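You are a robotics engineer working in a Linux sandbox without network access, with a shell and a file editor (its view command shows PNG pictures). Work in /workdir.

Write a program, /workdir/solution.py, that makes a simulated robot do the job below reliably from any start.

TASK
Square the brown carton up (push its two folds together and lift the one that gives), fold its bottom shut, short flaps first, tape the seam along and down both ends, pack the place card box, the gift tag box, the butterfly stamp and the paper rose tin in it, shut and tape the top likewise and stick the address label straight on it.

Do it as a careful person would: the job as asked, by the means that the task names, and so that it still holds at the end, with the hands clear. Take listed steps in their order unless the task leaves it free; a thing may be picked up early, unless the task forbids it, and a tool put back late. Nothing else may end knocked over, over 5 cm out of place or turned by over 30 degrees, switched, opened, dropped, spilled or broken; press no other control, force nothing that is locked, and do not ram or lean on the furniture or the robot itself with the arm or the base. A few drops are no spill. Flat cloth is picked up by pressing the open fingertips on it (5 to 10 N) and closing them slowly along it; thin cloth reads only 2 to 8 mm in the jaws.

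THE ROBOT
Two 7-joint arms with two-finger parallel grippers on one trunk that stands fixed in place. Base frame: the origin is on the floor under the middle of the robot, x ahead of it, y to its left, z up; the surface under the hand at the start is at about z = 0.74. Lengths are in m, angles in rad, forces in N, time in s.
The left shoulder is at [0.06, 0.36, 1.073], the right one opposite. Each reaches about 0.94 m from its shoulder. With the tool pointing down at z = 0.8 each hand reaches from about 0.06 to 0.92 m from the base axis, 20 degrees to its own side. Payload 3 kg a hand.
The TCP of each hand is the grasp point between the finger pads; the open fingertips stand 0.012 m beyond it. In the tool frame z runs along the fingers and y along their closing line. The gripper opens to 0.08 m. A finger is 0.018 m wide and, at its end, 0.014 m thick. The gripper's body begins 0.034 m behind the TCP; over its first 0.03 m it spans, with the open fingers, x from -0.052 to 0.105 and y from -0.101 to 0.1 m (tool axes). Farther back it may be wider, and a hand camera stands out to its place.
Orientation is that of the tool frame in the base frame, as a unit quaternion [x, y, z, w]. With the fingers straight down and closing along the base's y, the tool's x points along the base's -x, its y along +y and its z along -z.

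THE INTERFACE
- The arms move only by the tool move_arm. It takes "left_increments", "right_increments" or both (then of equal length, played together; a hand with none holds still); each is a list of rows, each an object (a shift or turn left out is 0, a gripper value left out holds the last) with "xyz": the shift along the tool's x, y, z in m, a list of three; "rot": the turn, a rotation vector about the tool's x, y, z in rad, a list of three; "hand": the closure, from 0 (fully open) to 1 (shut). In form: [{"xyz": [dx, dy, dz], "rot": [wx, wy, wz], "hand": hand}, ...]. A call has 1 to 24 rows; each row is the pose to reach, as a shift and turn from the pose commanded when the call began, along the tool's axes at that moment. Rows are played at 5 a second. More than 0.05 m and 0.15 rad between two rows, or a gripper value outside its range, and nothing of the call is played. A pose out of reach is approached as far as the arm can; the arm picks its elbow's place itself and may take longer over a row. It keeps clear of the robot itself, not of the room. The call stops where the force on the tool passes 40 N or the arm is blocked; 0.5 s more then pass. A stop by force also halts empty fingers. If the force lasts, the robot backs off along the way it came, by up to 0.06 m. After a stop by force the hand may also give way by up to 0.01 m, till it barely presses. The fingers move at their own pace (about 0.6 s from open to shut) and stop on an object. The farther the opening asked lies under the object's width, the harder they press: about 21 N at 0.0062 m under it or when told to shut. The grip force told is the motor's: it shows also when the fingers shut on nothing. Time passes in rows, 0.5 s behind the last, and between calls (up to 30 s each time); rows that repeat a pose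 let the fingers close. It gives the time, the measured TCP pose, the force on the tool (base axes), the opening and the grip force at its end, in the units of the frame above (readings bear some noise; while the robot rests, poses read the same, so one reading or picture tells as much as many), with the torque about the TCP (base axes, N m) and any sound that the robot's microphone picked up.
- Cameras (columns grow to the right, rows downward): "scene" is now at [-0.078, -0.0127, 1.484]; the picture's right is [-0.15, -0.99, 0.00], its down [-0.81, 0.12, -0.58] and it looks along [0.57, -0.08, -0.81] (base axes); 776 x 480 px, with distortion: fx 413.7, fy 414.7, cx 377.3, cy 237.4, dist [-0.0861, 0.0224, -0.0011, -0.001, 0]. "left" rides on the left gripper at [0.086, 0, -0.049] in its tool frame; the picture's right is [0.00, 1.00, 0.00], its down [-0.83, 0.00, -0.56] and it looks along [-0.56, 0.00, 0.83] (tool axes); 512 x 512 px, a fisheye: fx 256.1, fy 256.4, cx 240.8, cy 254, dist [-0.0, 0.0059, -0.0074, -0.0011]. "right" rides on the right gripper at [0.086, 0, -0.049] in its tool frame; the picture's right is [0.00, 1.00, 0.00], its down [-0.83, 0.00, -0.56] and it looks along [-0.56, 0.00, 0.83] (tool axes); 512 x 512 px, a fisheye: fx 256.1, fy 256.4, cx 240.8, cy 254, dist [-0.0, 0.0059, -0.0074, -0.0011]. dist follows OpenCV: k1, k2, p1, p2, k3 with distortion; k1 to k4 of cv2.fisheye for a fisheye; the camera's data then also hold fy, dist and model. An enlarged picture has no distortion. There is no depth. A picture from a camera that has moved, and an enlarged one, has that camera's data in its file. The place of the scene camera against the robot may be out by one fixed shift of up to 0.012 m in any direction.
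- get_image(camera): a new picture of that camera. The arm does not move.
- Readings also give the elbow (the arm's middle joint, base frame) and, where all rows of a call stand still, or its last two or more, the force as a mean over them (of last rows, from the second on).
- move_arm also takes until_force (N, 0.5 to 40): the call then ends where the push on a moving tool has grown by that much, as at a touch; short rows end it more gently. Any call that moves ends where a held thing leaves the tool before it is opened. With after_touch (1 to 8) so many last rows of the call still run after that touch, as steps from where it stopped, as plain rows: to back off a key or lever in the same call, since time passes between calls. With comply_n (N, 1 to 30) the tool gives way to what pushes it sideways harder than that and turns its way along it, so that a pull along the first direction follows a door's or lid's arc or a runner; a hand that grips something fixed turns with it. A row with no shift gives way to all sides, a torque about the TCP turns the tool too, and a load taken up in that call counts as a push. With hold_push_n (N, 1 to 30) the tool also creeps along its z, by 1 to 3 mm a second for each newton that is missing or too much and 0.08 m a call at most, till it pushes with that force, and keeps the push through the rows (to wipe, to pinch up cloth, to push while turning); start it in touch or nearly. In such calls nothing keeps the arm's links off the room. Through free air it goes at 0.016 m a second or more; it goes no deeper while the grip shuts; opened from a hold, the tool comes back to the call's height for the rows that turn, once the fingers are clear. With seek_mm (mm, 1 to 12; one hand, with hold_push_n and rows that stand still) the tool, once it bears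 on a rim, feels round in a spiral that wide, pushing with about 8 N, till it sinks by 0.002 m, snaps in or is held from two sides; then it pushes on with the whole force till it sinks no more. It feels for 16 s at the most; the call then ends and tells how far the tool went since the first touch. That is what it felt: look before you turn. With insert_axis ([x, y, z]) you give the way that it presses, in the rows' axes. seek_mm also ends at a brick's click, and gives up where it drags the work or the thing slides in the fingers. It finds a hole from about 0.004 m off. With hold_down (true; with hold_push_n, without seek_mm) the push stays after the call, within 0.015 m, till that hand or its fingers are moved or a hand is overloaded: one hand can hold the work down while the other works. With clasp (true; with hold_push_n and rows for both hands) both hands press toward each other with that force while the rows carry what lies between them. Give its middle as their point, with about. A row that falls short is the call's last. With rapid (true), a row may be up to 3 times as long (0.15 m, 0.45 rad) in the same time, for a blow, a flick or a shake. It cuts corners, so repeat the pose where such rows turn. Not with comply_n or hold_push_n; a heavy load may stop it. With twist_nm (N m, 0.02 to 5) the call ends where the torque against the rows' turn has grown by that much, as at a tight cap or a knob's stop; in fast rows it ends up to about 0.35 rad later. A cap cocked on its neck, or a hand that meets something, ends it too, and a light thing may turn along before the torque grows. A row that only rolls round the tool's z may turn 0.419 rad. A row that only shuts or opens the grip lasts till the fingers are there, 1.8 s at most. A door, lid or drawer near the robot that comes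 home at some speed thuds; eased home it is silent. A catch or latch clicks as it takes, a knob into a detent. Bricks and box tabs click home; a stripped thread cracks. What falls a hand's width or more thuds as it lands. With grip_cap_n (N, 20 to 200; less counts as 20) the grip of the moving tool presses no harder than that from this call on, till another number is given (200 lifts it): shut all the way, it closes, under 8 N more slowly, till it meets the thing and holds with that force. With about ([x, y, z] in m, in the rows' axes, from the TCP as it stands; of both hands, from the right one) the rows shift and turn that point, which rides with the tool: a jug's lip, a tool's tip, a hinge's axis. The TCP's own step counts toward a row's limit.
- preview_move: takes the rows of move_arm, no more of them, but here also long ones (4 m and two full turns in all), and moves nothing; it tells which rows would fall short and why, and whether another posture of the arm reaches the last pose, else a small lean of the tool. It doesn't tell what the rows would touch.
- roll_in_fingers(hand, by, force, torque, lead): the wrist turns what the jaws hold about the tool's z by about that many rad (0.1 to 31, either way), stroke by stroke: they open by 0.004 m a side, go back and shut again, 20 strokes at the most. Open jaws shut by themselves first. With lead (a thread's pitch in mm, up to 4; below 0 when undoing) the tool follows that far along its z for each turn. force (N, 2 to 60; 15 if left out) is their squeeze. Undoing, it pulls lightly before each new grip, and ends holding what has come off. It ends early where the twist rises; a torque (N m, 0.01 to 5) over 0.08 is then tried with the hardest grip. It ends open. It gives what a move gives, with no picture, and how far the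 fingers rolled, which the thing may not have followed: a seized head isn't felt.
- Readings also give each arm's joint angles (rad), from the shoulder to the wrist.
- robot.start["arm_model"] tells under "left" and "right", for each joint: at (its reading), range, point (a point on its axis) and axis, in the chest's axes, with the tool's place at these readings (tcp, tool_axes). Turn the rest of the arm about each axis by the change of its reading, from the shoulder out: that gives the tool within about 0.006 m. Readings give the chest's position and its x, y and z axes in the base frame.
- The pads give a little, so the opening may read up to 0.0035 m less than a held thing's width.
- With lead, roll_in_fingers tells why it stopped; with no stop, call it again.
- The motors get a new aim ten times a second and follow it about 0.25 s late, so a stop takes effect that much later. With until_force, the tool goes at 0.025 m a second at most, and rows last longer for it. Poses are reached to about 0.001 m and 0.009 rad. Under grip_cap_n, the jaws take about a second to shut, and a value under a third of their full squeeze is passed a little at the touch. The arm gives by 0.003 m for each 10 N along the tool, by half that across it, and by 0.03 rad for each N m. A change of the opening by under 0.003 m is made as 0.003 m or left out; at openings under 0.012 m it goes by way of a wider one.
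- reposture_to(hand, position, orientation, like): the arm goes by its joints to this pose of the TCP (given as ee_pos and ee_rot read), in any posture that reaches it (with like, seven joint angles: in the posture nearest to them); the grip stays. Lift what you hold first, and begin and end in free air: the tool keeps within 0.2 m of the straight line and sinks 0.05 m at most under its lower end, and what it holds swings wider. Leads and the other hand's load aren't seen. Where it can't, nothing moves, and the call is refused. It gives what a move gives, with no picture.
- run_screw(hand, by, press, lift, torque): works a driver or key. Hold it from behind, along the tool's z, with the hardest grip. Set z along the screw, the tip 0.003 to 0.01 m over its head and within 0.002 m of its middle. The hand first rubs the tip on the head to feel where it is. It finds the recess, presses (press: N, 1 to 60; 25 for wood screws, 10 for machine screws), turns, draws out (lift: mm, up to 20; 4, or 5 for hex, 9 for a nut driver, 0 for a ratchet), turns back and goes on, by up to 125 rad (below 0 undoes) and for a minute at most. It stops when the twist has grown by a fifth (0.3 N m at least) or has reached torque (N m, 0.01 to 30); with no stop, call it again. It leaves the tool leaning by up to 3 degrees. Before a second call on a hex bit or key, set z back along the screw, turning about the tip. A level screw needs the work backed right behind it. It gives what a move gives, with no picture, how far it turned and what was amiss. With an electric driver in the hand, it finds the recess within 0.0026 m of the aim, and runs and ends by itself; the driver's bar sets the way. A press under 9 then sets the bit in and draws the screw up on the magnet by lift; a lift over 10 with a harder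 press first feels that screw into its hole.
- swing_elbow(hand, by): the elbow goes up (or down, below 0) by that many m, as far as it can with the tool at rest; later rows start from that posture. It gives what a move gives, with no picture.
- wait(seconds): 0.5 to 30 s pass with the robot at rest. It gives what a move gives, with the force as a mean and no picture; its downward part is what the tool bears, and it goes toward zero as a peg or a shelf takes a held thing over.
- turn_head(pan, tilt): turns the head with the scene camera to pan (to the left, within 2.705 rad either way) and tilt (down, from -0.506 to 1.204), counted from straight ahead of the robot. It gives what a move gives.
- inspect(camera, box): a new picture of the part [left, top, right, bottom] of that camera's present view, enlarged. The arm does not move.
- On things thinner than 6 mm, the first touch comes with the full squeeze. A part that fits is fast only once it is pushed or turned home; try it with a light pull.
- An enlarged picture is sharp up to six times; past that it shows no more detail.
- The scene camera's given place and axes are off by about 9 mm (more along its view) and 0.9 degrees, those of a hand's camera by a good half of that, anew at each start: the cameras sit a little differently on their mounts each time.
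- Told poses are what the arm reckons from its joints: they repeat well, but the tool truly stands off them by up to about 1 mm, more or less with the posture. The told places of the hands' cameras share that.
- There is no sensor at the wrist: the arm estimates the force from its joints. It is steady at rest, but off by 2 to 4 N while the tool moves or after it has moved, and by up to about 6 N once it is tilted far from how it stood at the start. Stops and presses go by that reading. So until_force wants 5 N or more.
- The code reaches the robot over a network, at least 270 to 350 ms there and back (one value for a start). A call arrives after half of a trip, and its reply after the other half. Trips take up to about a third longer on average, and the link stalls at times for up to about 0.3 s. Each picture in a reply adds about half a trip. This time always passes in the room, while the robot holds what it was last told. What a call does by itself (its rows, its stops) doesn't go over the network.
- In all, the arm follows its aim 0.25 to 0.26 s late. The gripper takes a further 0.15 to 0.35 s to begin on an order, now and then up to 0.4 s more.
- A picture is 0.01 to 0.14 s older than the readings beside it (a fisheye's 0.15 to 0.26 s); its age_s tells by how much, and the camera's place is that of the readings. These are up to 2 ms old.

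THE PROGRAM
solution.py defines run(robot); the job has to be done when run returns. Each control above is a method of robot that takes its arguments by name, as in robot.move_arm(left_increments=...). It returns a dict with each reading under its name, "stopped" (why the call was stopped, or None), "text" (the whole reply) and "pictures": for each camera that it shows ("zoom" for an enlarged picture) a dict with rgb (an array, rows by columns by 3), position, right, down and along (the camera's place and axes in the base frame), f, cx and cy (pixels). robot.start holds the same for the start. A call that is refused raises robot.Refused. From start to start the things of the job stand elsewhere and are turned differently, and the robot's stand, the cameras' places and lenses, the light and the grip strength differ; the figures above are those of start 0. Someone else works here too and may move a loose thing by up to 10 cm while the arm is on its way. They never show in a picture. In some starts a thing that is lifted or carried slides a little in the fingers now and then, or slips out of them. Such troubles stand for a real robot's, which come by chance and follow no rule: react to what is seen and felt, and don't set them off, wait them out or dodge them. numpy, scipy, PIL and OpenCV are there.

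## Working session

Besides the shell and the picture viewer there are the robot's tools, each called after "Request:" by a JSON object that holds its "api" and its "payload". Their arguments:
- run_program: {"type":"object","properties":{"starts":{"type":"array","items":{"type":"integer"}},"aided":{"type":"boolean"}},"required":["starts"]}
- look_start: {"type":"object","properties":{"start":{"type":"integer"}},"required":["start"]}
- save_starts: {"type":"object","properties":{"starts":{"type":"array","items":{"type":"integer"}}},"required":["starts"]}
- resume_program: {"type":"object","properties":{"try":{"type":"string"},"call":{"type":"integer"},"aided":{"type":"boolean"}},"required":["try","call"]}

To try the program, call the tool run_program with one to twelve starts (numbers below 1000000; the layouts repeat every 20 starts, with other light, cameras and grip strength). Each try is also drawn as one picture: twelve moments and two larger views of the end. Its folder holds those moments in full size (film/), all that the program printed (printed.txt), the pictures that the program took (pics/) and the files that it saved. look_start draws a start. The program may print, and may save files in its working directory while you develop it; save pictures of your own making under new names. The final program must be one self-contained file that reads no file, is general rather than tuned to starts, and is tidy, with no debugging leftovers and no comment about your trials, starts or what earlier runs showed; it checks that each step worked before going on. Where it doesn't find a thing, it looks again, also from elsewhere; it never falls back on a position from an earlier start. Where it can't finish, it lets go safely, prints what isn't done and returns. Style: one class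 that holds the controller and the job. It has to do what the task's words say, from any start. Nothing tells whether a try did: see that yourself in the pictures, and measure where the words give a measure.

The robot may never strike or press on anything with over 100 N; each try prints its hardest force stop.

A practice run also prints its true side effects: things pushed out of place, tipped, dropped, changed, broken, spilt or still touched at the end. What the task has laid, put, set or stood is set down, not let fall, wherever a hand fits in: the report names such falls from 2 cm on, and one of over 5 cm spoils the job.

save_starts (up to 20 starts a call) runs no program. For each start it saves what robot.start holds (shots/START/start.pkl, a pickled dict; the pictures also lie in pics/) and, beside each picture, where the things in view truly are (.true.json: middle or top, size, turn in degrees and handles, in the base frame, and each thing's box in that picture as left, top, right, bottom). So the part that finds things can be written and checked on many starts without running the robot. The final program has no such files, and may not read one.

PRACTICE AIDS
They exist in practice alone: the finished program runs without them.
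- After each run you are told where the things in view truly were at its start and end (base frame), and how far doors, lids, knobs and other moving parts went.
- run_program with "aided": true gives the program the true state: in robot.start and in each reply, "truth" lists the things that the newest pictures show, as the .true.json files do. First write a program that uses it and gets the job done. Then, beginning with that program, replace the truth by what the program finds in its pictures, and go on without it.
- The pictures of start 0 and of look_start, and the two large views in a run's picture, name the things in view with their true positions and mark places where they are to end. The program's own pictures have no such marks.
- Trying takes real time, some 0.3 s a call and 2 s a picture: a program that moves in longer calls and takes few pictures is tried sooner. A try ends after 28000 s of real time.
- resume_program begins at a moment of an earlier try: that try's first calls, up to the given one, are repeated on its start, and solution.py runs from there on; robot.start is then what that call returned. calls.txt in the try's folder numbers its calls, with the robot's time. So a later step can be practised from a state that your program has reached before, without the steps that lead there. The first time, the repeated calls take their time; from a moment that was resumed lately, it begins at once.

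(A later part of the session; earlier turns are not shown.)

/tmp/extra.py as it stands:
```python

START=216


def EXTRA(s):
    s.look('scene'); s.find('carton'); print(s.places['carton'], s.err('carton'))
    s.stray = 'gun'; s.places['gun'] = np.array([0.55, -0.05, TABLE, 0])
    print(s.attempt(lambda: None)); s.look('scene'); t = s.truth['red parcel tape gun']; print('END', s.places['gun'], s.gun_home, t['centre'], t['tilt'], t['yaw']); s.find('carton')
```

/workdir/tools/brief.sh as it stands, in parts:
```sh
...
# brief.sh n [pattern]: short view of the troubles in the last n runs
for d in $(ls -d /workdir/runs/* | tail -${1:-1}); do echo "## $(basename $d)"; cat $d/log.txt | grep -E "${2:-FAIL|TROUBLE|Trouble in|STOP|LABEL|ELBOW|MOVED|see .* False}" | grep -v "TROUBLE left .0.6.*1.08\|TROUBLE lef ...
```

```bash
cd /workdir && cat src/40_carton.py
```

```text
    # ------------------------------------------------------------------ squaring up and turning over

    def play(self, place, *steps, **options):
        return self.move(*course(place, steps), **options)

    def hover(self, place, step, height, gap, onward=()):
        """Comes down to some way above a step, in a posture in which the arms can take it and the onward ones."""
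        goal = placed(place, shifted(step, height * Z))
        aloft = max([1.05] + [TABLE + corners[:, 2].max() + 0.11 for corners in self.shapes])
        above = overhead(goal, aloft)
        self.rise(goal, aloft)
        for hand in goal:
            steps = [other for other in (goal, placed(place, step), *onward) if hand in other]
            self.prepare(hand, above[hand], [*steps, overhead(steps[-1])])
        self.move(above, above, goal, gap=gap)

    def approach(self, name, step, height, gap, onward=()):
        """Hovers over a thing and looks whether it is still there; if not, finds it anew and comes again."""
        hidden = False
        for _ in range(4):
            place = self.places[name]
            self.hover(place, step, height, gap, onward)
            shows = self.see(name, self.look('scene', place), shown=0.5)
            if apart(self.places[name], place) < 0.014 and (shows or hidden):
                self.places[name] = place
                return place
            self.rest()
            self.places[name] = place
            hidden = apart(self.find(name), place) < 0.014
        raise RuntimeError(f'the {name} does not stay in one place')

    def squaring_place(self, things, tolerance=0.0):
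        """Where the hands have most room and reach to square the carton up, and that room.

        It is the carton's own place if that nearly does."""
        place = self.places['flat carton']
        places = self.grid(place, np.arange(-10, 11) * 0.01, np.arange(-16, 17) * 0.005, np.arange(-9, 10) * 5)
        hands = self.swept(self.squaring())
        whole, walls = block(*BULK['flat carton'][0][:4], 0, count=10), block(-0.07, 0.07, -0.26, 0.11, 0, count=3)
        room = np.min([self.room(hands, places, things), self.room_to_slide(whole, place, places, things),
                       self.room(self.beads(walls), places, ['table edge'])], axis=0)
        strain = (np.maximum(np.abs(places[:, 3] - 4) - 14, 0) / 500
                  + np.maximum(np.abs(places[:, 0] - 0.51) - 0.09, 0) / 4
                  + self.cramp([shifted(self.clasp(STAND_UP, 0, 0.03), -0.08 * Y)], places, 0.36) / 4)
        way = apart(places, place)
        merit = np.minimum(room, 0.013) - strain - 0.03 * way
        best = way.argmin() if merit[way.argmin()] > merit.max() - tolerance else merit.argmax()
        return places[best], room[best]

    def make_room(self):
        """Slides the gun aside if it is too near the carton for the one hand or too near the shoulder for the other."""
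        things = self.around_carton()
        cramp = self.cramp([self.at_gun(*GUN_HELD)], self.places['gun'][None], GUN_SPAN)
        if self.squaring_place(things)[1] < 0.003 or cramp > 0.03:
            work = self.swept(course(self.squaring_place(things - {'gun'})[0], self.squaring()))
            self.slide_gun(lambda: self.gun_stand([self.at_gun(*GUN_HELD)], 'flat carton', work=work))

    def slide_flat(self, tolerance):
        """Slides the flat carton to where it is best squared up."""
        for _ in range(3):
            place, goal = self.places['flat carton'], self.squaring_place(self.around_carton(), tolerance)[0]
            if apart(goal, place) == 0:
                return
            there = self.approach('flat carton', self.on_flat(0.0125), 0.07, 0, [placed(goal, self.on_flat(0.0085))])
            if apart(there, place) == 0:
                self.play(place, self.on_flat(0.017), pace=0.02)
                self.play(place, self.on_flat(0.0085), pace=0.003)
                self.play(goal, self.on_flat(0.0085), pace=0.005)
                self.shift(SIDE, 0.02 * Z, pace=0.01)
                self.rest()
                self.places['flat carton'], tolerance = goal, 0.008
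                self.find('flat carton')

    def squeeze(self, place):
        """How hard the two hands press toward each other."""
        return (self.force('left') - self.force('right')) @ heading(place[3] + 90) / 2

    def open_folds(self):
        """Pushes the folds together and lifts the right one. It gives only if the push is level with its crease."""
        for attempt, offset in enumerate((0, 0.001, 0, -0.001, 0.002, 0)):
            self.slide_flat(0.008 if attempt else 0.003)
            steps = [{**step, **shifted({'right': step['right']}, offset * Z)} for step in self.raising()[:6]]
            place = self.places['flat carton']
            onward = course(place, self.raising() + self.overbending())
            if apart(self.approach('flat carton', steps[0], 0.07, 0.048, onward), place) > 0:
                continue
            self.play(place, shifted(steps[0], 0.015 * Z), pace=0.03)
            self.play(place, steps[0], pace=0.004)
            free = self.squeeze(place)
            self.play(place, steps[1], pace=0.005)
            self.play(place, *steps[2:], pace=0.005)
            if 2.5 < self.squeeze(place) - free < 13:
                return place
            if self.squeeze(place) - free > 13:
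                self.play(place, *steps[4::-1], pace=0.005)
            self.rest()
            self.find('flat carton')
        raise RuntimeError('neither fold gives')

    def square_up(self):
        """Opens the flat carton and bends its walls on past upright, as the card springs back."""
        place, steps = self.open_folds(), self.raising()
        self.play(place, *steps[6:], pace=0.01)
        left = {'left': steps[-1]['left']}
        self.play(place, shifted(left, (0, 0.02, 0.002)), pace=0.004)
        self.play(place, shifted(left, (0, 0.04, 0.04)), shifted(left, (0, 0.1, 0.2)))
        self.play(place, *self.overbending()[:6], pace=0.01)
        self.play(place, *self.overbending()[6:], pace=0.01)
        self.shift(['right'], 0.02 * Z, pace=0.006)
        self.shift(['right'], 0.1 * Z - 0.05 * Y, roughly=True)
        del self.places['flat carton']
        self.leave(np.append(spot(place, (0, -0.08, 0)), place[3]), lying(BOTTOM_UP, 87, 83, 79, 75), 0)

    def leave(self, place, shapes, doubt=0.014):
        """Takes the hands away and looks whether the carton has the place and one of the shapes that it should."""
        self.rest()
        self.places['carton'], self.shapes = place, shapes
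        if apart(self.find('carton'), place) < doubt:
            self.places['carton'] = place

    def station(self, mid, *steps):
        """The place with the most room to fold and tape the carton at, and to take these steps too."""
        top = mid + LID
        turning = [placed(np.array([0, 0, 0, yaw]), self.at_corners(diagonal, top - 0.025, 0.02))
                   for diagonal, yaws in ((1, (0, 50, 100)), (-1, (-80, -40, 0))) for yaw in yaws]
        folding = [self.beside_long_flaps(mid + HINGE, SPREAD if mid == UPRIGHT else 0)]
        taping = [self.with_roller(0.113, top, 50), self.with_roller(0.13, top - 0.055, 80)]
        places = self.grid(np.array([0, 0, TABLE, -15]), np.arange(0.4, 0.585, 0.005), np.arange(-0.07, 0.24, 0.005), 0)
        things = self.around_carton()
        room = np.min([self.room(self.swept(turning + folding + list(steps)), places, things),
                       self.room(self.swept(taping), places, things - {'gun'}),
                       self.room(self.beads(disc(0, 0, 0.137, 0, count=48)), places, things),
                       self.room(self.beads(disc(0, 0, 0.118, 0)), places, ['table edge'])], axis=0)
        if mid == UPRIGHT:
            room = np.min([room] + [self.grasps(name, places)[1].max(0) + 0.004 for name in GOODS], axis=0)
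        strain = (0.05 * np.linalg.norm(places[:, :2] - (0.51, 0.05), axis=1)
                  + (self.cramp(turning, places, 0.35) + self.cramp(steps, places, 0.25)) / 4)
        return self.roomiest(places, room, strain)

    def roll_over(self, hold, goal, shapes):
        """Clasps the carton by its end walls, rolls it by a quarter turn away from the robot and sets it down."""
        def rolling(start):
            return [placed(start + (goal - start) * angle / 90, self.clasp(hold, angle, -0.0035, 0.025))
                    for angle in range(0, 91, 6)]

        leaving = course(goal, [self.clasp(hold, 90, *row) for row in ((0.015, 0), (0.02, 0.06), (0.04, 0.12))])
        place = self.approach('carton', self.clasp(hold, 0, 0.03), 0.06, 0.04, rolling(self.places['carton']) + leaving)
        self.play(place, self.clasp(hold, 0, 0.02), pace=0.012)
        free = self.squeeze(place)
        self.play(place, self.clasp(hold, 0, -0.0035), pace=0.004)
        if self.squeeze(place) - free < 2.5:
            raise RuntimeError('the carton is not between the hands')
        self.move(rolling(place)[0], pace=0.008)
        self.move(*rolling(place)[1:])
        self.play(goal, self.clasp(hold, 90, -0.0035), pace=0.004)
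        for step, pace in zip(leaving, (0.005, 0.03, 0.045)):
            self.move(step, pace=pace)
        self.leave(goal, shapes)

    def stand_up(self):
        gun = self.places['gun']
        self.places['gun'] = self.gun_stand([self.at_gun(*GUN_HELD)])
        self.places['site'] = self.station(BOTTOM_UP, self.clasp(STAND_UP, 90, 0.015), self.clasp(LAY_DOWN, 0, 0.015))
        self.places['gun'] = gun
        self.roll_over(STAND_UP, self.places['site'], standing(BOTTOM_UP, 0, True))

    def lay_down(self):
        places = self.grid(self.places['carton'], np.arange(-8, 13) * 0.01, np.arange(-8, 9) * 0.01,
                           np.arange(-2, 7) * 5)
        steps = [self.clasp(LAY_DOWN, 90, 0.015), self.clasp(SET_UPRIGHT, 0, 0.015)]
        room = np.min([self.room(self.swept(steps), places, self.around_carton()),
                       self.room(self.beads(block(-0.127, 0.053, -END, END, 0)), places, self.around_carton()),
                       self.room(self.beads(block(-0.06, 0.053, -END, END, 0)), places, ['table edge'])], axis=0)
        strain = (0.06 * np.linalg.norm((places - (0.55, 0.05, TABLE, -5)) * (1, 0.5, 0, 0.003), axis=1)
                  + self.cramp(steps, places, 0.3) / 4)
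        self.roll_over(LAY_DOWN, self.roomiest(places, room, strain), lying(LID, 87.5, 90))

    def set_upright(self):
        self.places['site'] = self.station(UPRIGHT, self.clasp(SET_UPRIGHT, 90, 0.015))
        self.roll_over(SET_UPRIGHT, self.places['site'], standing(UPRIGHT, 0, True))

    def turn_on(self, mid, diagonal, yaw, onward):
        """Turns the shut carton to a yaw at its site, between fingers that stand round two opposite corners.

        Its ends are alike, so from then on it counts as being at the onward yaw."""
        def turning(start):
            return [placed(start + (goal - start) * k / 20, self.at_corners(diagonal, height, 0.0005))
                    for k in range(21)]

        site, height = self.places['site'], mid + LID - 0.025
        goal, clear = site + (0, 0, 0, yaw), self.at_corners(diagonal, height, 0.014)
        place = self.approach('carton', clear, 0.06, 0.05, turning(self.places['carton']))
        self.play(place, clear, pace=0.02)
        self.move(turning(place)[0], pace=0.004)
        for first in (0, 5, 10, 15):
            self.places['carton'] = place + (goal - place) * (first + 2.5) / 20
            self.move(*turning(place)[first + 1:first + 6])
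        self.play(goal, clear, pace=0.004)
        self.play(goal, shifted(clear, 0.06 * Z), pace=0.02)
        self.leave(site + (0, 0, 0, onward), self.shapes, 0)

    # ------------------------------------------------------------------ the flaps

    def fold_short_flaps(self, hinge, most):
        """Bends the short flaps right down to the end walls, from where they spring back to about level."""
        steps = [self.at_short_flaps(hinge, angle, np.interp(angle, (0, 90), (0.055, 0.038)),
                                     np.clip(165 - angle, -3, 30))
                 for angle in (-14, 0, 30, 60, 90, 110, 125, 140, 150, 160, 168, most, most, 160, 140, 120, 100, 80)]
        steps.append(shifted(steps[1], 0.1 * Z))
        place = self.approach('carton', steps[0], 0.09, 0.08, course(self.places['carton'], steps))
        self.play(place, steps[0], pace=0.03)
        for part in (steps[1:8], steps[8:13], steps[13:-1]):
            self.play(place, *part, pace=0.007)
        self.play(place, steps[-1])

    def fold_long_flaps(self, hinge, spread):
        """Folds the long flaps down from how far they lean out. Returns False if they catch on the short ones."""
        start = self.beside_long_flaps(hinge, spread)
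        steps = [self.at_long_flaps(hinge, angle, np.interp(angle, (0, 90), (0.052, 0.037)), min(15 + 0.3 * angle, 30))
                 for angle in (0, 15, 30, 45, 60, 75, 90, 100)]
        away = shifted(self.at_long_flaps(hinge, -10, 0.06, 15), 0.05 * Z)
        place = self.approach('carton', start, 0.06, 0.032, course(self.places['carton'], [*steps, away]))
        free = self.play(place, start, *steps[:4], pace=0.006, until_force=18)
        if free:
            self.play(place, *steps[4:], pace=0.006)
            self.play(place, self.at_long_flaps(hinge, 30, 0.06, 24), pace=0.01)
        self.play(place, away)
        return free

    def fold_flaps(self, mid, spread):
        for most in (175, 180, 184):
            self.fold_short_flaps(mid + HINGE, most)
            self.shapes = standing(mid, -spread)
            if self.fold_long_flaps(mid + HINGE, spread):
                return self.leave(self.places['carton'], standing(mid, 42))
        raise RuntimeError('the long flaps catch on the short ones')

    def spread_flaps(self):
        """Bends the long top flaps outward, so that a hand fits in between."""
        hinge = UPRIGHT + HINGE
        start = self.at_long_flaps(hinge, 14, 0.06, 30, -1)
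        bending = [self.at_long_flaps(hinge, angle, 0.06, 30 + angle / 4, -1) for angle in range(0, -91, -15)]
        easing = [self.at_long_flaps(hinge, angle, 0.06, 10, -1) for angle in (-65, -40, -15)]
        place = self.approach('carton', start, 0.08, 0.032, course(self.places['carton'], bending + easing))
        self.play(place, start, pace=0.02)
        self.play(place, *bending, pace=0.007)
        self.play(place, *easing, pace=0.01)
        self.leave(place, standing(UPRIGHT, -SPREAD, True))
```

```bash
cd /workdir && cp -r src dev/src_ctx17 && python3 tools/build.py 0 7 -v x -x dev/x39.py
```

```text
(no output)
```

Request:
{"api": "run_program", "payload": {"starts": [220,223,231,236,227,234], "aided": true}}

```text
start 220: the program ran to its end; ended at 1024 s after 482 calls; force stops 0; side effects: oc cards was dropped, not set down; oc stamp was dropped, not set down; oc tin was dropped, not set down; place card box was let fall 27 cm into its place; butterfly stamp was let fall 27 cm into its place; paper rose tin was let fall 27 cm into its place; picture: runs/109_start220/film.png
truly, at the start (base frame, m): brown carton middle [0.365, 0.015, 0.742], turned -88.0 degrees; place card box middle [0.489, 0.374, 0.762], turned -8.0 degrees; brown carton inside top [0.32, 0.013, 0.818], turned -88.0 degrees; gift tag box middle [0.582, 0.364, 0.76], turned -8.0 degrees; butterfly stamp middle [0.471, 0.243, 0.759], turned -3.0 degrees; paper rose tin middle [0.564, 0.23, 0.762], turned -8.0 degrees; address label middle [0.44, -0.511, 0.815], turned -108.0 degrees; carton leaflet middle [0.714, -0.139, 0.873], turned -89.0 degrees; order board middle [0.527, 0.306, 0.743], turned -8.0 degrees; brown carton back top flap middle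 [0.458, -0.132, 0.751], turned to 0.0 degrees (shut 90.0, open 0.0); red parcel tape gun middle [0.404, -0.316, 0.769], turned 3.0 degrees; brown carton back wall middle [0.369, -0.135, 0.751], turned to 178.0 degrees (shut 90.0, open 0.0); brown carton front top flap middle [0.453, 0.017, 0.742], turned to 0.0 degrees (shut 90.0, open 0.0); brown carton left top flap middle [0.448, 0.052, 0.748], turned to 0.0 degrees (shut 90.0, open 0.0); brown carton back bottom flap middle [0.28, -0.138, 0.751], turned to 0.0 degrees (shut 90.0, open 0.0); brown carton left wall middle [0.363, 0.05, 0.748], turned to 2.0 degrees (shut 90.0, open 0.0)
truly, at the end (base frame, m): brown carton middle [0.343, 0.044, 0.792], turned 76.0 degrees; place card box middle [0.41, 0.033, 0.76], turned 75.0 degrees; brown carton inside top [0.417, 0.025, 0.748], turned 76.0 degrees; gift tag box middle [0.409, 0.033, 0.79], turned -104.0 degrees; butterfly stamp middle [0.391, 0.123, 0.772], turned -104.0 degrees; paper rose tin middle [0.55, 0.121, 0.756], turned 12.0 degrees; address label middle [0.44, -0.511, 0.815], turned -108.0 degrees; red parcel tape gun middle [0.525, -0.329, 0.769], turned -14.0 degrees; label feeder middle [0.464, -0.519, 0.777], turned -108.0 degrees; order board middle [0.527, 0.306, 0.743], turned -8.0 degrees; brown carton right top flap middle [0.445, 0.136, 0.877], turned to 1.3 degrees (shut 90.0, open 0.0); carton leaflet middle [0.721, -0.137, 0.873], turned -87.0 degrees; brown carton right wall middle [0.445, 0.137, 0.792], turned to 87.5 degrees (shut 90.0, open 0.0); brown carton left top flap middle [0.39, -0.079, 0.877], turned to 1.4 degrees (shut 90.0, open 0.0)
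truly, parts that move: brown carton back top flap turns from 90 (shut) to 0 (open) degrees: 0 at the start, -89.1 to 1 on the way, -44.9 at the end; brown carton back wall turns from 90 (shut) to 0 (open) degrees: 178 at the start, 45.4 to 178 on the way, 92.5 at the end; brown carton front top flap turns from 90 (shut) to 0 (open) degrees: 0 at the start, -86.6 to 1.6 on the way, -43.5 at the end; brown carton left top flap turns from 90 (shut) to 0 (open) degrees: 0 at the start, 0 to 3.3 on the way, 1.4 at the end; brown carton back bottom flap turns from 90 (shut) to 0 (open) degrees: 0 at the start, 0 to 90.3 on the way, 90.1 at the end; brown carton left wall turns from 90 (shut) to 0 (open) degrees: 2 at the start, 2 to 134.6 on the way, 87.5 at the end; brown carton right top flap turns from 90 (shut) to 0 (open) degrees: -0 at the start, -0 to 2.5 on the way, 1.3 at the end; brown carton right wall turns from 90 (shut) to 0 (open) degrees: 2 at the start, 2 to 134.6 on the way, 87.5 at the end

start 223: the program ran to its end; ended at 1232 s after 580 calls; force stops 4, the hardest at 44 N; side effects: oc tin was dropped, not set down; paper rose tin was let fall 24 cm into its place; picture: runs/109_start223/film.png
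truly, at the start (base frame, m): brown carton middle [0.606, 0.066, 0.742], turned -86.0 degrees; place card box middle [0.649, 0.363, 0.762], turned 68.0 degrees; brown carton inside top [0.562, 0.063, 0.818], turned -86.0 degrees; gift tag box middle [0.681, 0.451, 0.76], turned 68.0 degrees; butterfly stamp middle [0.771, 0.313, 0.759], turned 73.0 degrees; paper rose tin middle [0.806, 0.401, 0.762], turned 68.0 degrees; address label middle [0.58, -0.53, 0.815], turned -54.0 degrees; brown carton back bottom flap middle [0.528, -0.089, 0.751], turned to 0.0 degrees (shut 90.0, open 0.0); brown carton back wall middle [0.616, -0.083, 0.751], turned to 178.0 degrees (shut 90.0, open 0.0); brown carton back top flap middle [0.705, -0.078, 0.751], turned to 0.0 degrees (shut 90.0, open 0.0); brown carton front bottom flap middle [0.518, 0.06, 0.742], turned to 0.0 degrees (shut 90.0, open 0.0); brown carton left bottom flap middle [0.519, 0.095, 0.748], turned to 0.0 degrees (shut 90.0, open 0.0); brown carton left wall middle [0.604, 0.101, 0.748], turned to 2.0 degrees (shut 90.0, open 0.0); red parcel tape gun middle [0.657, -0.336, 0.769], turned 0.0 degrees; brown carton front top flap middle [0.695, 0.072, 0.742], turned to 0.0 degrees (shut 90.0, open 0.0); brown carton left top flap middle [0.689, 0.107, 0.748], turned to 0.0 degrees (shut 90.0, open 0.0)
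truly, at the end (base frame, m): brown carton middle [0.505, 0.085, 0.792], turned 73.0 degrees; place card box middle [0.568, 0.071, 0.759], turned 73.0 degrees; gift tag box middle [0.569, 0.065, 0.789], turned 76.0 degrees; butterfly stamp middle [0.539, 0.068, 0.816], turned -15.0 degrees; paper rose tin middle [0.586, 0.016, 0.772], turned 158.0 degrees; address label middle [0.58, -0.53, 0.815], turned -54.0 degrees; label feeder middle [0.601, -0.514, 0.777], turned -54.0 degrees; red parcel tape gun middle [0.655, -0.308, 0.769], turned 1.0 degrees; order board middle [0.724, 0.383, 0.743], turned 68.0 degrees; brown carton right top flap middle [0.602, 0.138, 0.829], turned to 104.9 degrees (shut 90.0, open 0.0); brown carton right wall middle [0.611, 0.173, 0.792], turned to 87.6 degrees (shut 90.0, open 0.0); brown carton front top flap middle [0.492, 0.089, 0.879], turned to -20.5 degrees (shut 90.0, open 0.0); brown carton back top flap middle [0.659, 0.046, 0.881], turned to -7.8 degrees (shut 90.0, open 0.0); brown carton right bottom flap middle [0.602, 0.136, 0.745], turned to 89.7 degrees (shut 90.0, open 0.0)
truly, parts that move: brown carton back bottom flap turns from 90 (shut) to 0 (open) degrees: 0 at the start, 0 to 90.4 on the way, 90 at the end; brown carton back wall turns from 90 (shut) to 0 (open) degrees: 178 at the start, 46.1 to 178 on the way, 92.4 at the end; brown carton back top flap turns from 90 (shut) to 0 (open) degrees: 0 at the start, -85.7 to 14.6 on the way, -7.8 at the end; brown carton front bottom flap turns from 90 (shut) to 0 (open) degrees: 0 at the start, 0 to 90.3 on the way, 90 at the end; brown carton left bottom flap turns from 90 (shut) to 0 (open) degrees: 0 at the start, 0 to 167 on the way, 89.7 at the end;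 brown carton left wall turns from 90 (shut) to 0 (open) degrees: 2 at the start, 2 to 133.9 on the way, 87.6 at the end; brown carton front top flap turns from 90 (shut) to 0 (open) degrees: 0 at the start, -86.6 to 1.3 on the way, -20.5 at the end; brown carton left top flap turns from 90 (shut) to 0 (open) degrees: 0 at the start, 0 to 121.9 on the way, 73.1 at the end

start 231: the program ran to its end; ended at 981 s after 461 calls; force stops 0; side effects: oc cards was dropped, not set down; place card box was let fall 27 cm into its place; picture: runs/109_start231/film.png
truly, at the start (base frame, m): brown carton middle [0.634, 0.079, 0.742], turned -90.0 degrees; place card box middle [0.631, 0.295, 0.762], turned 123.0 degrees; brown carton inside top [0.589, 0.079, 0.818], turned -90.0 degrees; gift tag box middle [0.578, 0.372, 0.76], turned 123.0 degrees; butterfly stamp middle [0.742, 0.366, 0.759], turned 128.0 degrees; paper rose tin middle [0.691, 0.445, 0.762], turned 123.0 degrees; address label middle [0.632, -0.492, 0.815], turned -112.0 degrees; brown carton back wall middle [0.632, -0.071, 0.751], turned to 178.0 degrees (shut 90.0, open 0.0); red parcel tape gun middle [0.626, -0.315, 0.769], turned -7.0 degrees; brown carton back bottom flap middle [0.544, -0.07, 0.751], turned to 0.0 degrees (shut 90.0, open 0.0); brown carton back top flap middle [0.721, -0.072, 0.751], turned to 0.0 degrees (shut 90.0, open 0.0); order board middle [0.658, 0.368, 0.743], turned 123.0 degrees; brown carton left bottom flap middle [0.549, 0.115, 0.748], turned to 0.0 degrees (shut 90.0, open 0.0); brown carton front bottom flap middle [0.545, 0.079, 0.742], turned to 0.0 degrees (shut 90.0, open 0.0); brown carton left wall middle [0.634, 0.114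, 0.748], turned to 2.0 degrees (shut 90.0, open 0.0); brown carton front top flap middle [0.722, 0.078, 0.742], turned to 0.0 degrees (shut 90.0, open 0.0)
truly, at the end (base frame, m): brown carton middle [0.498, 0.079, 0.792], turned 75.0 degrees; place card box middle [0.556, 0.075, 0.761], turned 77.0 degrees; gift tag box middle [0.558, 0.068, 0.791], turned 74.0 degrees; butterfly stamp middle [0.531, 0.075, 0.818], turned 76.0 degrees; paper rose tin middle [0.582, 0.061, 0.821], turned -96.0 degrees; address label middle [0.632, -0.492, 0.815], turned -112.0 degrees; label feeder middle [0.656, -0.502, 0.777], turned -112.0 degrees; red parcel tape gun middle [0.628, -0.315, 0.769], turned -8.0 degrees; order board middle [0.658, 0.368, 0.743], turned 123.0 degrees; brown carton right top flap middle [0.593, 0.133, 0.838], turned to 91.9 degrees (shut 90.0, open 0.0); brown carton right wall middle [0.602, 0.17, 0.792], turned to 87.5 degrees (shut 90.0, open 0.0); brown carton front top flap middle [0.526, 0.072, 0.867], turned to 50.3 degrees (shut 90.0, open 0.0); brown carton back top flap middle [0.619, 0.053, 0.867], turned to 50.2 degrees (shut 90.0, open 0.0); brown carton right bottom flap middle [0.593, 0.133, 0.745], turned to 89.7 degrees (shut 90.0, open 0.0)
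truly, parts that move: brown carton back wall turns from 90 (shut) to 0 (open) degrees: 178 at the start, 45.4 to 178 on the way, 92.5 at the end; brown carton back bottom flap turns from 90 (shut) to 0 (open) degrees: 0 at the start, 0 to 90.3 on the way, 90 at the end; brown carton back top flap turns from 90 (shut) to 0 (open) degrees: 0 at the start, -85.9 to 90.3 on the way, 50.2 at the end; brown carton left bottom flap turns from 90 (shut) to 0 (open) degrees: 0 at the start, 0 to 169 on the way, 89.7 at the end; brown carton front bottom flap turns from 90 (shut) to 0 (open) degrees: 0 at the start, 0 to 90.3 on the way, 90 at the end; brown carton left wall turns from 90 (shut) to 0 (open) degrees: 2 at the start, 2 to 134.6 on the way, 87.5 at the end; brown carton front top flap turns from 90 (shut) to 0 (open) degrees: 0 at the start, -87.4 to 90.3 on the way, 50.3 at the end; brown carton right bottom flap turns from 90 (shut) to 0 (open) degrees: -0 at the start, -0 to 168 on the way, 89.7 at the end

start 236: the program ran to its end; ended at 1307 s after 652 calls; force stops 1, the hardest at 47 N; side effects: oc tags was dropped, not set down; gift tag box was let fall 25 cm into its place; butterfly stamp was let fall 2 cm into its place; paper rose tin was let fall 3 cm into its place; picture: runs/109_start236/film.png
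truly, at the start (base frame, m): brown carton middle [0.51, 0.17, 0.742], turned -90.0 degrees; place card box middle [0.686, 0.567, 0.762], turned -45.0 degrees; brown carton inside top [0.465, 0.17, 0.818], turned -90.0 degrees; gift tag box middle [0.755, 0.503, 0.76], turned -45.0 degrees; butterfly stamp middle [0.593, 0.473, 0.759], turned -40.0 degrees; paper rose tin middle [0.66, 0.407, 0.762], turned -45.0 degrees; address label middle [0.544, -0.335, 0.815], turned -90.0 degrees; brown carton back wall middle [0.51, 0.02, 0.751], turned to 178.0 degrees (shut 90.0, open 0.0); brown carton back bottom flap middle [0.421, 0.02, 0.751], turned to 0.0 degrees (shut 90.0, open 0.0); brown carton right bottom flap middle [0.425, -0.015, 0.744], turned to -0.0 degrees (shut 90.0, open 0.0); brown carton back top flap middle [0.599, 0.02, 0.751], turned to 0.0 degrees (shut 90.0, open 0.0); brown carton front bottom flap middle [0.421, 0.17, 0.742], turned to 0.0 degrees (shut 90.0, open 0.0); brown carton left wall middle [0.51, 0.205, 0.748], turned to 2.0 degrees (shut 90.0, open 0.0); brown carton left bottom flap middle [0.425, 0.205, 0.748], turned to 0.0 degrees (shut 90.0, open 0.0); brown carton front top flap middle [0.599, 0.17, 0.742], turned to 0.0 degrees (shut 90.0, open 0.0); brown carton left top flap middle [0.595, 0.205, 0.748], turned to 0.0 degrees (shut 90.0, open 0.0)
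truly, at the end (base frame, m): brown carton middle [0.427, 0.25, 0.792], turned 75.0 degrees; place card box middle [0.494, 0.236, 0.76], turned -105.0 degrees; gift tag box middle [0.522, 0.298, 0.761], turned -120.0 degrees; butterfly stamp middle [0.465, 0.245, 0.789], turned -105.0 degrees; paper rose tin middle [0.516, 0.23, 0.792], turned 41.0 degrees; address label middle [0.544, -0.335, 0.815], turned -90.0 degrees; brown carton right top flap middle [0.523, 0.304, 0.844], turned to 83.0 degrees (shut 90.0, open 0.0); brown carton back top flap middle [0.585, 0.214, 0.88], turned to -11.4 degrees (shut 90.0, open 0.0); brown carton right wall middle [0.531, 0.341, 0.792], turned to 87.7 degrees (shut 90.0, open 0.0); brown carton front top flap middle [0.431, 0.249, 0.881], turned to 5.2 degrees (shut 90.0, open 0.0); label feeder middle [0.57, -0.335, 0.777], turned -90.0 degrees; brown carton back wall middle [0.577, 0.216, 0.792], turned to 92.3 degrees (shut 90.0, open 0.0); brown carton right bottom flap middle [0.523, 0.304, 0.745], turned to 89.8 degrees (shut 90.0, open 0.0); order board middle [0.676, 0.49, 0.743], turned -45.0 degrees; brown carton left top flap middle [0.482, 0.162, 0.837], turned to 92.8 degrees (shut 90.0, open 0.0); red parcel tape gun middle [0.509, -0.186, 0.769], turned -5.0 degrees
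truly, parts that move: brown carton back wall turns from 90 (shut) to 0 (open) degrees: 178 at the start, 45.7 to 178 on the way, 92.3 at the end; brown carton back bottom flap turns from 90 (shut) to 0 (open) degrees: 0 at the start, 0 to 90.3 on the way, 90 at the end; brown carton right bottom flap turns from 90 (shut) to 0 (open) degrees: -0 at the start, -0 to 168.2 on the way, 89.8 at the end; brown carton back top flap turns from 90 (shut) to 0 (open) degrees: 0 at the start, -86.2 to 4.5 on the way, -11.4 at the end; brown carton front bottom flap turns from 90 (shut) to 0 (open) degrees: 0 at the start, 0 to 90.3 on the way, 90.1 at the end; brown carton left wall turns from 90 (shut) to 0 (open) degrees: 2 at the start, 2 to 134.3 on the way, 87.7 at the end; brown carton left bottom flap turns from 90 (shut) to 0 (open) degrees: 0 at the start, 0 to 170.1 on the way, 89.8 at the end; brown carton front top flap turns from 90 (shut) to 0 (open) degrees: 0 at the start, -85.7 to 39.8 on the way, 5.2 at the end

start 227: the program ran to its end; ended at 1116 s after 543 calls; force stops 1, the hardest at 40 N; side effects: oc tags was dropped, not set down; gift tag box was let fall 24 cm into its place; picture: runs/109_start227/film.png
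truly, at the start (base frame, m): brown carton middle [0.51, 0.07, 0.742], turned -90.0 degrees; place card box middle [0.523, 0.368, 0.762], turned 101.0 degrees; brown carton inside top [0.465, 0.07, 0.818], turned -90.0 degrees; gift tag box middle [0.502, 0.46, 0.76], turned 101.0 degrees; butterfly stamp middle [0.653, 0.394, 0.759], turned 106.0 degrees; paper rose tin middle [0.634, 0.486, 0.762], turned 101.0 degrees; address label middle [0.544, -0.435, 0.815], turned -90.0 degrees; brown carton back bottom flap middle [0.421, -0.08, 0.751], turned to 0.0 degrees (shut 90.0, open 0.0); order board middle [0.575, 0.426, 0.743], turned 101.0 degrees; brown carton back wall middle [0.51, -0.08, 0.751], turned to 178.0 degrees (shut 90.0, open 0.0); brown carton front bottom flap middle [0.421, 0.07, 0.742], turned to 0.0 degrees (shut 90.0, open 0.0); brown carton left bottom flap middle [0.425, 0.105, 0.748], turned to 0.0 degrees (shut 90.0, open 0.0); brown carton back top flap middle [0.599, -0.08, 0.751], turned to 0.0 degrees (shut 90.0, open 0.0); brown carton left wall middle [0.51, 0.105, 0.748], turned to 2.0 degrees (shut 90.0, open 0.0); brown carton front top flap middle [0.599, 0.07, 0.742], turned to 0.0 degrees (shut 90.0, open 0.0); brown carton left top flap middle [0.595, 0.105, 0.748], turned to 0.0 degrees (shut 90.0, open 0.0)
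truly, at the end (base frame, m): brown carton middle [0.437, 0.147, 0.792], turned 75.0 degrees; place card box middle [0.495, 0.136, 0.76], turned 75.0 degrees; gift tag box middle [0.497, 0.124, 0.789], turned 74.0 degrees; butterfly stamp middle [0.469, 0.144, 0.816], turned 75.0 degrees; paper rose tin middle [0.523, 0.129, 0.82], turned -64.0 degrees; address label middle [0.544, -0.435, 0.815], turned -90.0 degrees; label feeder middle [0.57, -0.435, 0.777], turned -90.0 degrees; brown carton right top flap middle [0.532, 0.2, 0.839], turned to 90.8 degrees (shut 90.0, open 0.0); brown carton right wall middle [0.541, 0.237, 0.792], turned to 87.5 degrees (shut 90.0, open 0.0); order board middle [0.576, 0.426, 0.743], turned 101.0 degrees; brown carton back top flap middle [0.558, 0.12, 0.867], turned to 50.6 degrees (shut 90.0, open 0.0); red parcel tape gun middle [0.514, -0.247, 0.769], turned 6.0 degrees; brown carton front top flap middle [0.465, 0.139, 0.868], turned to 50.1 degrees (shut 90.0, open 0.0); brown carton right bottom flap middle [0.532, 0.2, 0.745], turned to 89.7 degrees (shut 90.0, open 0.0); brown carton back wall middle [0.586, 0.112, 0.792], turned to 92.5 degrees (shut 90.0, open 0.0); brown carton left top flap middle [0.491, 0.059, 0.84], turned to 88.7 degrees (shut 90.0, open 0.0)
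truly, parts that move: brown carton back bottom flap turns from 90 (shut) to 0 (open) degrees: 0 at the start, 0 to 90.3 on the way, 90 at the end; brown carton back wall turns from 90 (shut) to 0 (open) degrees: 178 at the start, 45.7 to 178 on the way, 92.5 at the end; brown carton front bottom flap turns from 90 (shut) to 0 (open) degrees: 0 at the start, 0 to 90.3 on the way, 90 at the end; brown carton left bottom flap turns from 90 (shut) to 0 (open) degrees: 0 at the start, 0 to 169.8 on the way, 89.7 at the end; brown carton back top flap turns from 90 (shut) to 0 (open) degrees: 0 at the start, -86.3 to 90.3 on the way, 50.6 at the end; brown carton left wall turns from 90 (shut) to 0 (open) degrees: 2 at the start, 2 to 134.3 on the way, 87.5 at the end; brown carton front top flap turns from 90 (shut) to 0 (open) degrees: 0 at the start, -86.7 to 90.3 on the way, 50.1 at the end; brown carton left top flap turns from 90 (shut) to 0 (open) degrees: 0 at the start, 0 to 164.6 on the way, 88.7 at the end

start 234: the program ran to its end; ended at 1043 s after 482 calls; force stops 1, the hardest at 40 N; side effects: oc tin on the floor; oc cards was dropped, not set down; oc tin was dropped, not set down; place card box was let fall 28 cm into its place; picture: runs/109_start234/film.png
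truly, at the start (base frame, m): brown carton middle [0.415, 0.064, 0.742], turned -66.0 degrees; place card box middle [0.416, 0.33, 0.762], turned 81.0 degrees; brown carton inside top [0.374, 0.046, 0.818], turned -66.0 degrees; gift tag box middle [0.427, 0.423, 0.76], turned 81.0 degrees; butterfly stamp middle [0.546, 0.309, 0.759], turned 86.0 degrees; paper rose tin middle [0.561, 0.402, 0.762], turned 81.0 degrees; address label middle [0.499, -0.448, 0.815], turned -82.0 degrees; brown carton back wall middle [0.475, -0.074, 0.751], turned to 178.0 degrees (shut 90.0, open 0.0); brown carton back top flap middle [0.556, -0.038, 0.751], turned to 0.0 degrees (shut 90.0, open 0.0); brown carton back bottom flap middle [0.393, -0.109, 0.751], turned to 0.0 degrees (shut 90.0, open 0.0); red parcel tape gun middle [0.486, -0.28, 0.769], turned 6.0 degrees; brown carton front top flap middle [0.496, 0.099, 0.742], turned to 0.0 degrees (shut 90.0, open 0.0); brown carton front bottom flap middle [0.333, 0.028, 0.742], turned to 0.0 degrees (shut 90.0, open 0.0); brown carton left wall middle [0.401, 0.096, 0.748], turned to 2.0 degrees (shut 90.0, open 0.0); brown carton left top flap middle [0.479, 0.13, 0.748], turned to 0.0 degrees (shut 90.0, open 0.0); brown carton left bottom flap middle [0.323, 0.062, 0.748], turned to 0.0 degrees (shut 90.0, open 0.0)
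truly, at the end (base frame, m): brown carton middle [0.432, 0.081, 0.792], turned 75.0 degrees; place card box middle [0.502, 0.069, 0.76], turned 75.0 degrees; gift tag box middle [0.497, 0.069, 0.79], turned 74.0 degrees; butterfly stamp middle [0.474, 0.072, 0.817], turned -15.0 degrees; paper rose tin middle [-0.262, 0.088, 0.025], turned -42.0 degrees; address label middle [0.499, -0.448, 0.815], turned -82.0 degrees; brown carton right top flap middle [0.535, 0.172, 0.877], turned to 1.4 degrees (shut 90.0, open 0.0); label feeder middle [0.525, -0.444, 0.777], turned -82.0 degrees; red parcel tape gun middle [0.509, -0.253, 0.769], turned 7.0 degrees; order board middle [0.484, 0.366, 0.743], turned 81.0 degrees; brown carton right wall middle [0.536, 0.173, 0.792], turned to 87.6 degrees (shut 90.0, open 0.0); brown carton back top flap middle [0.607, 0.041, 0.871], turned to -42.9 degrees (shut 90.0, open 0.0); brown carton front top flap middle [0.407, 0.088, 0.871], turned to -43.0 degrees (shut 90.0, open 0.0); brown carton left top flap middle [0.479, -0.043, 0.877], turned to 1.4 degrees (shut 90.0, open 0.0); brown carton right bottom flap middle [0.527, 0.135, 0.746], turned to 89.8 degrees (shut 90.0, open 0.0)
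truly, parts that move: brown carton back wall turns from 90 (shut) to 0 (open) degrees: 178 at the start, 46.1 to 178 on the way, 92.4 at the end; brown carton back top flap turns from 90 (shut) to 0 (open) degrees: 0 at the start, -86.1 to 1.2 on the way, -42.9 at the end; brown carton back bottom flap turns from 90 (shut) to 0 (open) degrees: 0 at the start, 0 to 90.3 on the way, 90.1 at the end; brown carton front top flap turns from 90 (shut) to 0 (open) degrees: 0 at the start, -86.2 to 1.5 on the way, -43 at the end; brown carton front bottom flap turns from 90 (shut) to 0 (open) degrees: 0 at the start, 0 to 90.4 on the way, 90.1 at the end; brown carton left wall turns from 90 (shut) to 0 (open) degrees: 2 at the start, 2 to 133.9 on the way, 87.6 at the end; brown carton left top flap turns from 90 (shut) to 0 (open) degrees: 0 at the start, 0 to 2.5 on the way, 1.4 at the end; brown carton left bottom flap turns from 90 (shut) to 0 (open) degrees: 0 at the start, -0.9 to 171.5 on the way, 89.8 at the end
```

```bash
cd /workdir && for d in runs/109_*; do echo "## $d"; grep -hE "DROP|LIES|FOUND|PACKED|FOLD|Trouble|STOP|HELD" $d/log.txt | sed "s/  */ /g; s/'//g; s/; the commanded pose[^[]*/ /; s/the force on the tool //" | cut -c1-150; done
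```

```text
## runs/109_start220
DROP place card box row 0 of 4 y -0.000 [0.395 0.037 1.05 ]
 LIES place [-10. 2. 20. 0. 0.]
 FOUND True IN
 PACKED True place [-10. 2. 20. 0. 0.]
DROP gift tag box row 6 of 14 y 0.132 [0.455 0.124 1.05 ]
 LIES gift [ 47. 178. 20. 44. 180.]
 FOUND True OUT
 PACKED True place [-9. 1. 20. 0. 0.] gift [-12. 1. 50. 0. 180.]
DROP butterfly stamp row 9 of 16 y 0.050 [0.395 0.071 1.05 ]
 LIES butte [-52. 82. 32. 1. 90.]
 FOUND True IN
 PACKED True place [-10. 0. 20. 0. 0.] gift [-11. 0. 50. 1. 180.] butte [-52. 82. 32. 1. 90.]
DROP paper rose tin row 0 of 9 y 0.208 [0.543 0.169 1.049]
 LIES paper [102. 122. 16. -63. 0.]
Trouble: the paper rose tin is not to be seen.
Trouble: the paper rose tin is not to be seen.
Trouble: the paper rose tin is not to be seen.
 FOUND False OUT
 PACKED False place [-10. 0. 20. 0. 0.] gift [-11. 0. 50. 1. 180.] butte [-52. 82. 32. 1. 90.]
## runs/109_start223
DROP place card box row 2 of 11 y 0.202 [0.59 0.211 1.049]
 LIES place [ -8. 186. 16. -4. 0.]
 FOUND True OUT
 PACKED True place [-13. 2. 20. 0. 0.]
DROP gift tag box row 5 of 13 y 0.166 [0.595 0.173 1.05 ]
 LIES gift [ -6. 176. 14. -4. 0.]
 FOUND True OUT
 #373 STOP stopped in row 4 (left hand): the held thing left the tool [approach, hover, rise, move]
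Trouble: the gift tag box slipped out of the left hand.
 PACKED True place [-13. 2. 20. 0. 0.] gift [-11. 0. 50. 0. 0.]
DROP butterfly stamp row 3 of 15 y 0.204 [0.67 0.208 1.049]
 LIES butte [ 77. 205. 13. -30. 0.]
 FOUND True OUT
 PACKED True place [-13. 2. 20. 0. 0.] gift [-11. 0. 50. 0. 0.] butte [-39. -0. 77. -90. 0.]
DROP paper rose tin row 10 of 13 y 0.000 [0.586 0.045 1.009]
 LIES paper [ 20. -44. 32. 84. 85.]
 FOUND True IN
 PACKED True place [-12. 2. 20. 0. 0.] gift [-10. -1. 50. -1. 0.] butte [-41. -1. 77. 89. 0.] paper [ 20. -44. 32. 84. 85.]
 #492 STOP stopped in row 3 (left hand): changed by as much as was asked [fold_flaps, fold_long_flaps, play, move]
 #501 STOP stopped in row 8 (right hand): passed its limit at 42 N (the readings are from after the stop); th [fold_flaps, fold_short_flaps, play, mov
Trouble: stopped in row 8 (right hand): passed its limit at 42 N (the readings are from after the stop) 
Trouble: the right hand fell short of its pose.
Trouble: the right hand fell short of its pose.
FOLD False bbf90 btf-1 fbf90 ftf-14 lbf89 ltf73 rbf89 rtf105 rw87
 #548 STOP stopped in row 10 (left hand): passed its limit at 43 N (the readings are from after the stop); th [<lambda>, hold_shut, play, move]
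Trouble: stopped in row 10 (left hand): passed its limit at 43 N (the readings are from after the stop) 
 #559 STOP stopped in row 10 (left hand): passed its limit at 44 N (the readings are from after the stop); th [<lambda>, hold_shut, play, move]
Trouble: stopped in row 10 (left hand): passed its limit at 44 N (the readings are from after the stop) 
 #570 STOP stopped in row 10 (left hand): passed its limit at 41 N (the readings are from after the stop); th [<lambda>, hold_shut, play, move]
Trouble: stopped in row 10 (left hand): passed its limit at 41 N (the readings are from after the stop) 
HELD bbf90 btf-7 fbf90 ftf-20 lbf89 ltf73 rbf89 rtf104 rw87 [-0.2 -1.4 -0.4]
## runs/109_start227
DROP place card box row 0 of 9 y 0.189 [0.501 0.288 1.05 ]
 LIES place [-34. 144. 19. 10. 3.]
 FOUND True OUT
 #328 STOP stopped in row 5 (left hand): passed its limit at 40 N (the readings are from after the stop); the [take, grippable, shift, move]
Trouble: stopped in row 5 (left hand): passed its limit at 40 N (the readings are from after the stop) 
 PACKED True place [-11. 0. 20. 0. 0.]
DROP gift tag box row 8 of 11 y 0.000 [0.499 0.132 1.007]
 LIES gift [ -6. -11. 50. -1. 0.]
 FOUND True IN
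 PACKED True place [-11. 0. 20. 0. 0.] gift [ -6. -11. 50. -1. 0.]
DROP butterfly stamp row 1 of 10 y 0.208 [0.575 0.285 1.05 ]
 LIES butte [ 56. 246. 19. 26. 0.]
 FOUND True OUT
 PACKED True place [-11. 0. 20. 0. 0.] gift [ -6. -11. 50. -1. 0.] butte [-40. 1. 77. 0. 0.]
DROP paper rose tin row 3 of 12 y 0.209 [0.576 0.285 1.049]
 LIES paper [ 12. 244. 31. -4. 85.]
 FOUND True OUT
 PACKED True place [-11. 0. 20. 0. 0.] gift [ -6. -11. 50. -1. 0.] butte [-40. 1. 77. 0. 0.] paper [ 17. 2. 80. 42. 180.]
FOLD True bbf90 btf45 fbf90 ftf43 lbf89 ltf88 rbf89 rtf90 rw87
HELD bbf90 btf90 fbf90 ftf90 lbf89 ltf90 rbf89 rtf90 rw87 [ 1.9 0.4 13.8]
## runs/109_start231
DROP place card box row 6 of 10 y 0.000 [0.545 0.071 1.048]
 LIES place [-14. 7. 21. 2. 4.]
 FOUND True IN
 PACKED True place [-14. 7. 21. 2. 4.]
DROP gift tag box row 1 of 10 y 0.213 [0.568 0.242 1.05 ]
 LIES gift [-53. 199. 20. 32. 0.]
 FOUND True OUT
 PACKED True place [-14. 7. 21. 2. 4.] gift [-12. 1. 51. -2. 4.]
DROP butterfly stamp row 2 of 11 y 0.209 [0.635 0.221 1.05 ]
 LIES butte [ 43. 199. 18. 73. 9.]
 FOUND True OUT
 PACKED True place [-14. 7. 21. 2. 4.] gift [-12. 1. 51. -2. 4.] butte [-39. 1. 78. 1. 4.]
DROP paper rose tin row 5 of 12 y 0.133 [0.61 0.145 1.05 ]
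 LIES paper [ 30. 207. 22. -67. 180.]
 FOUND True OUT
 PACKED True place [-14. 6. 21. 2. 4.] gift [-11. 0. 51. -2. 4.] butte [-39. -0. 78. 0. 4.] paper [ 15. -0. 81. 9. 176.]
FOLD True bbf90 btf45 fbf90 ftf43 lbf89 ltf90 rbf89 rtf92 rw87
HELD bbf90 btf89 fbf90 ftf89 lbf89 ltf90 rbf89 rtf91 rw87 [ 1.4 -1.2 13. ]
## runs/109_start234
 #40 STOP stopped in row 13 (left hand): passed its limit at 40 N (the readings are from after the stop); th [square_up, open_folds, play, move]
Trouble: stopped in row 13 (left hand): passed its limit at 40 N (the readings are from after the stop) 
DROP place card box row 1 of 4 y -0.000 [0.485 0.072 1.01 ]
 LIES place [-9. 2. 20. 0. 0.]
 FOUND True IN
 PACKED True place [-9. 2. 20. 0. 0.]
DROP gift tag box row 1 of 12 y 0.252 [0.451 0.304 1.049]
 LIES gift [-140. 259. 20. 5. 0.]
 FOUND True OUT
 PACKED True place [-9. 2. 20. 0. 0.] gift [-14. 0. 50. 0. 0.]
DROP butterfly stamp row 1 of 9 y 0.163 [0.509 0.193 1.051]
 LIES butte [-27. 225. 19. 9. 0.]
 FOUND True OUT
 PACKED True place [-9. 2. 20. 0. 0.] gift [-14. 0. 50. -1. 0.] butte [-37. -3. 77. -90. 0.]
DROP paper rose tin row 2 of 11 y 0.212 [0.544 0.23 1.049]
 LIES paper [-752. -178. -715. 63. 85.]
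Trouble: the paper rose tin is not to be seen.
Trouble: the paper rose tin is not to be seen.
Trouble: the paper rose tin is not to be seen.
 FOUND False OUT
 PACKED False place [-9. 2. 20. 0. 0.] gift [-14. 0. 50. -1. 0.] butte [-37. -3. 77. -90. 0.]
## runs/109_start236
Trouble: the right hand fell short of its pose.
 #204 STOP stopped in row 10 (right hand): the held thing left the tool [tape_half, stroke, take_gun, move]
Trouble: the gun slipped out of the right hand.
DROP place card box row 4 of 12 y 0.161 [0.552 0.341 1.051]
 LIES place [ 23. 186. 22. 16. 0.]
 FOUND True OUT
 PACKED True place [-10. -2. 20. 0. 0.]
DROP gift tag box row 11 of 18 y 0.067 [0.536 0.266 1.051]
 LIES gift [ 3. 65. 34. -20. 143.]
 FOUND True IN
 PACKED True place [-9. -1. 20. 0. 0.] gift [ 3. 65. 34. -20. 143.]
DROP butterfly stamp row 1 of 10 y 0.207 [0.539 0.39 1.048]
 LIES butte [ -8. 265. 19. 28. 0.]
 FOUND True OUT
 PACKED True place [-10. -2. 20. 0. 0.] gift [ 3. 65. 34. -20. 143.] butte [-39. -0. 49. 0. 0.]
DROP paper rose tin row 0 of 13 y 0.194 [0.633 0.372 1.05 ]
 LIES paper [ 86. 181. 22. 71. 0.]
 FOUND True OUT
 PACKED True place [-10. -2. 20. 0. 0.] gift [ 3. 65. 34. -20. 143.] butte [-39. -0. 49. 0. 0.] paper [ 14. -2. 52. -34. 0.]
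 #531 STOP stopped in row 6 (left hand): passed its limit at 47 N (the readings are from after the stop); the [fold_flaps, fold_short_flaps, play, mov
Trouble: stopped in row 6 (left hand): passed its limit at 47 N (the readings are from after the stop) 
 #552 STOP stopped in row 6 (right hand): changed by as much as was asked [fold_flaps, fold_long_flaps, play, move]
Trouble: the carton is not to be seen.
Trouble: the carton is not to be seen.
FOLD False bbf90 btf-11 fbf90 ftf5 lbf89 ltf92 rbf89 rtf83 rw87
Trouble: the carton is not to be seen.
Trouble: the carton is not to be seen.
Trouble: the carton is not to be seen.
HELD bbf90 btf-11 fbf90 ftf5 lbf89 ltf92 rbf89 rtf83 rw87 [ 0.4 -1.5 1.7]
```

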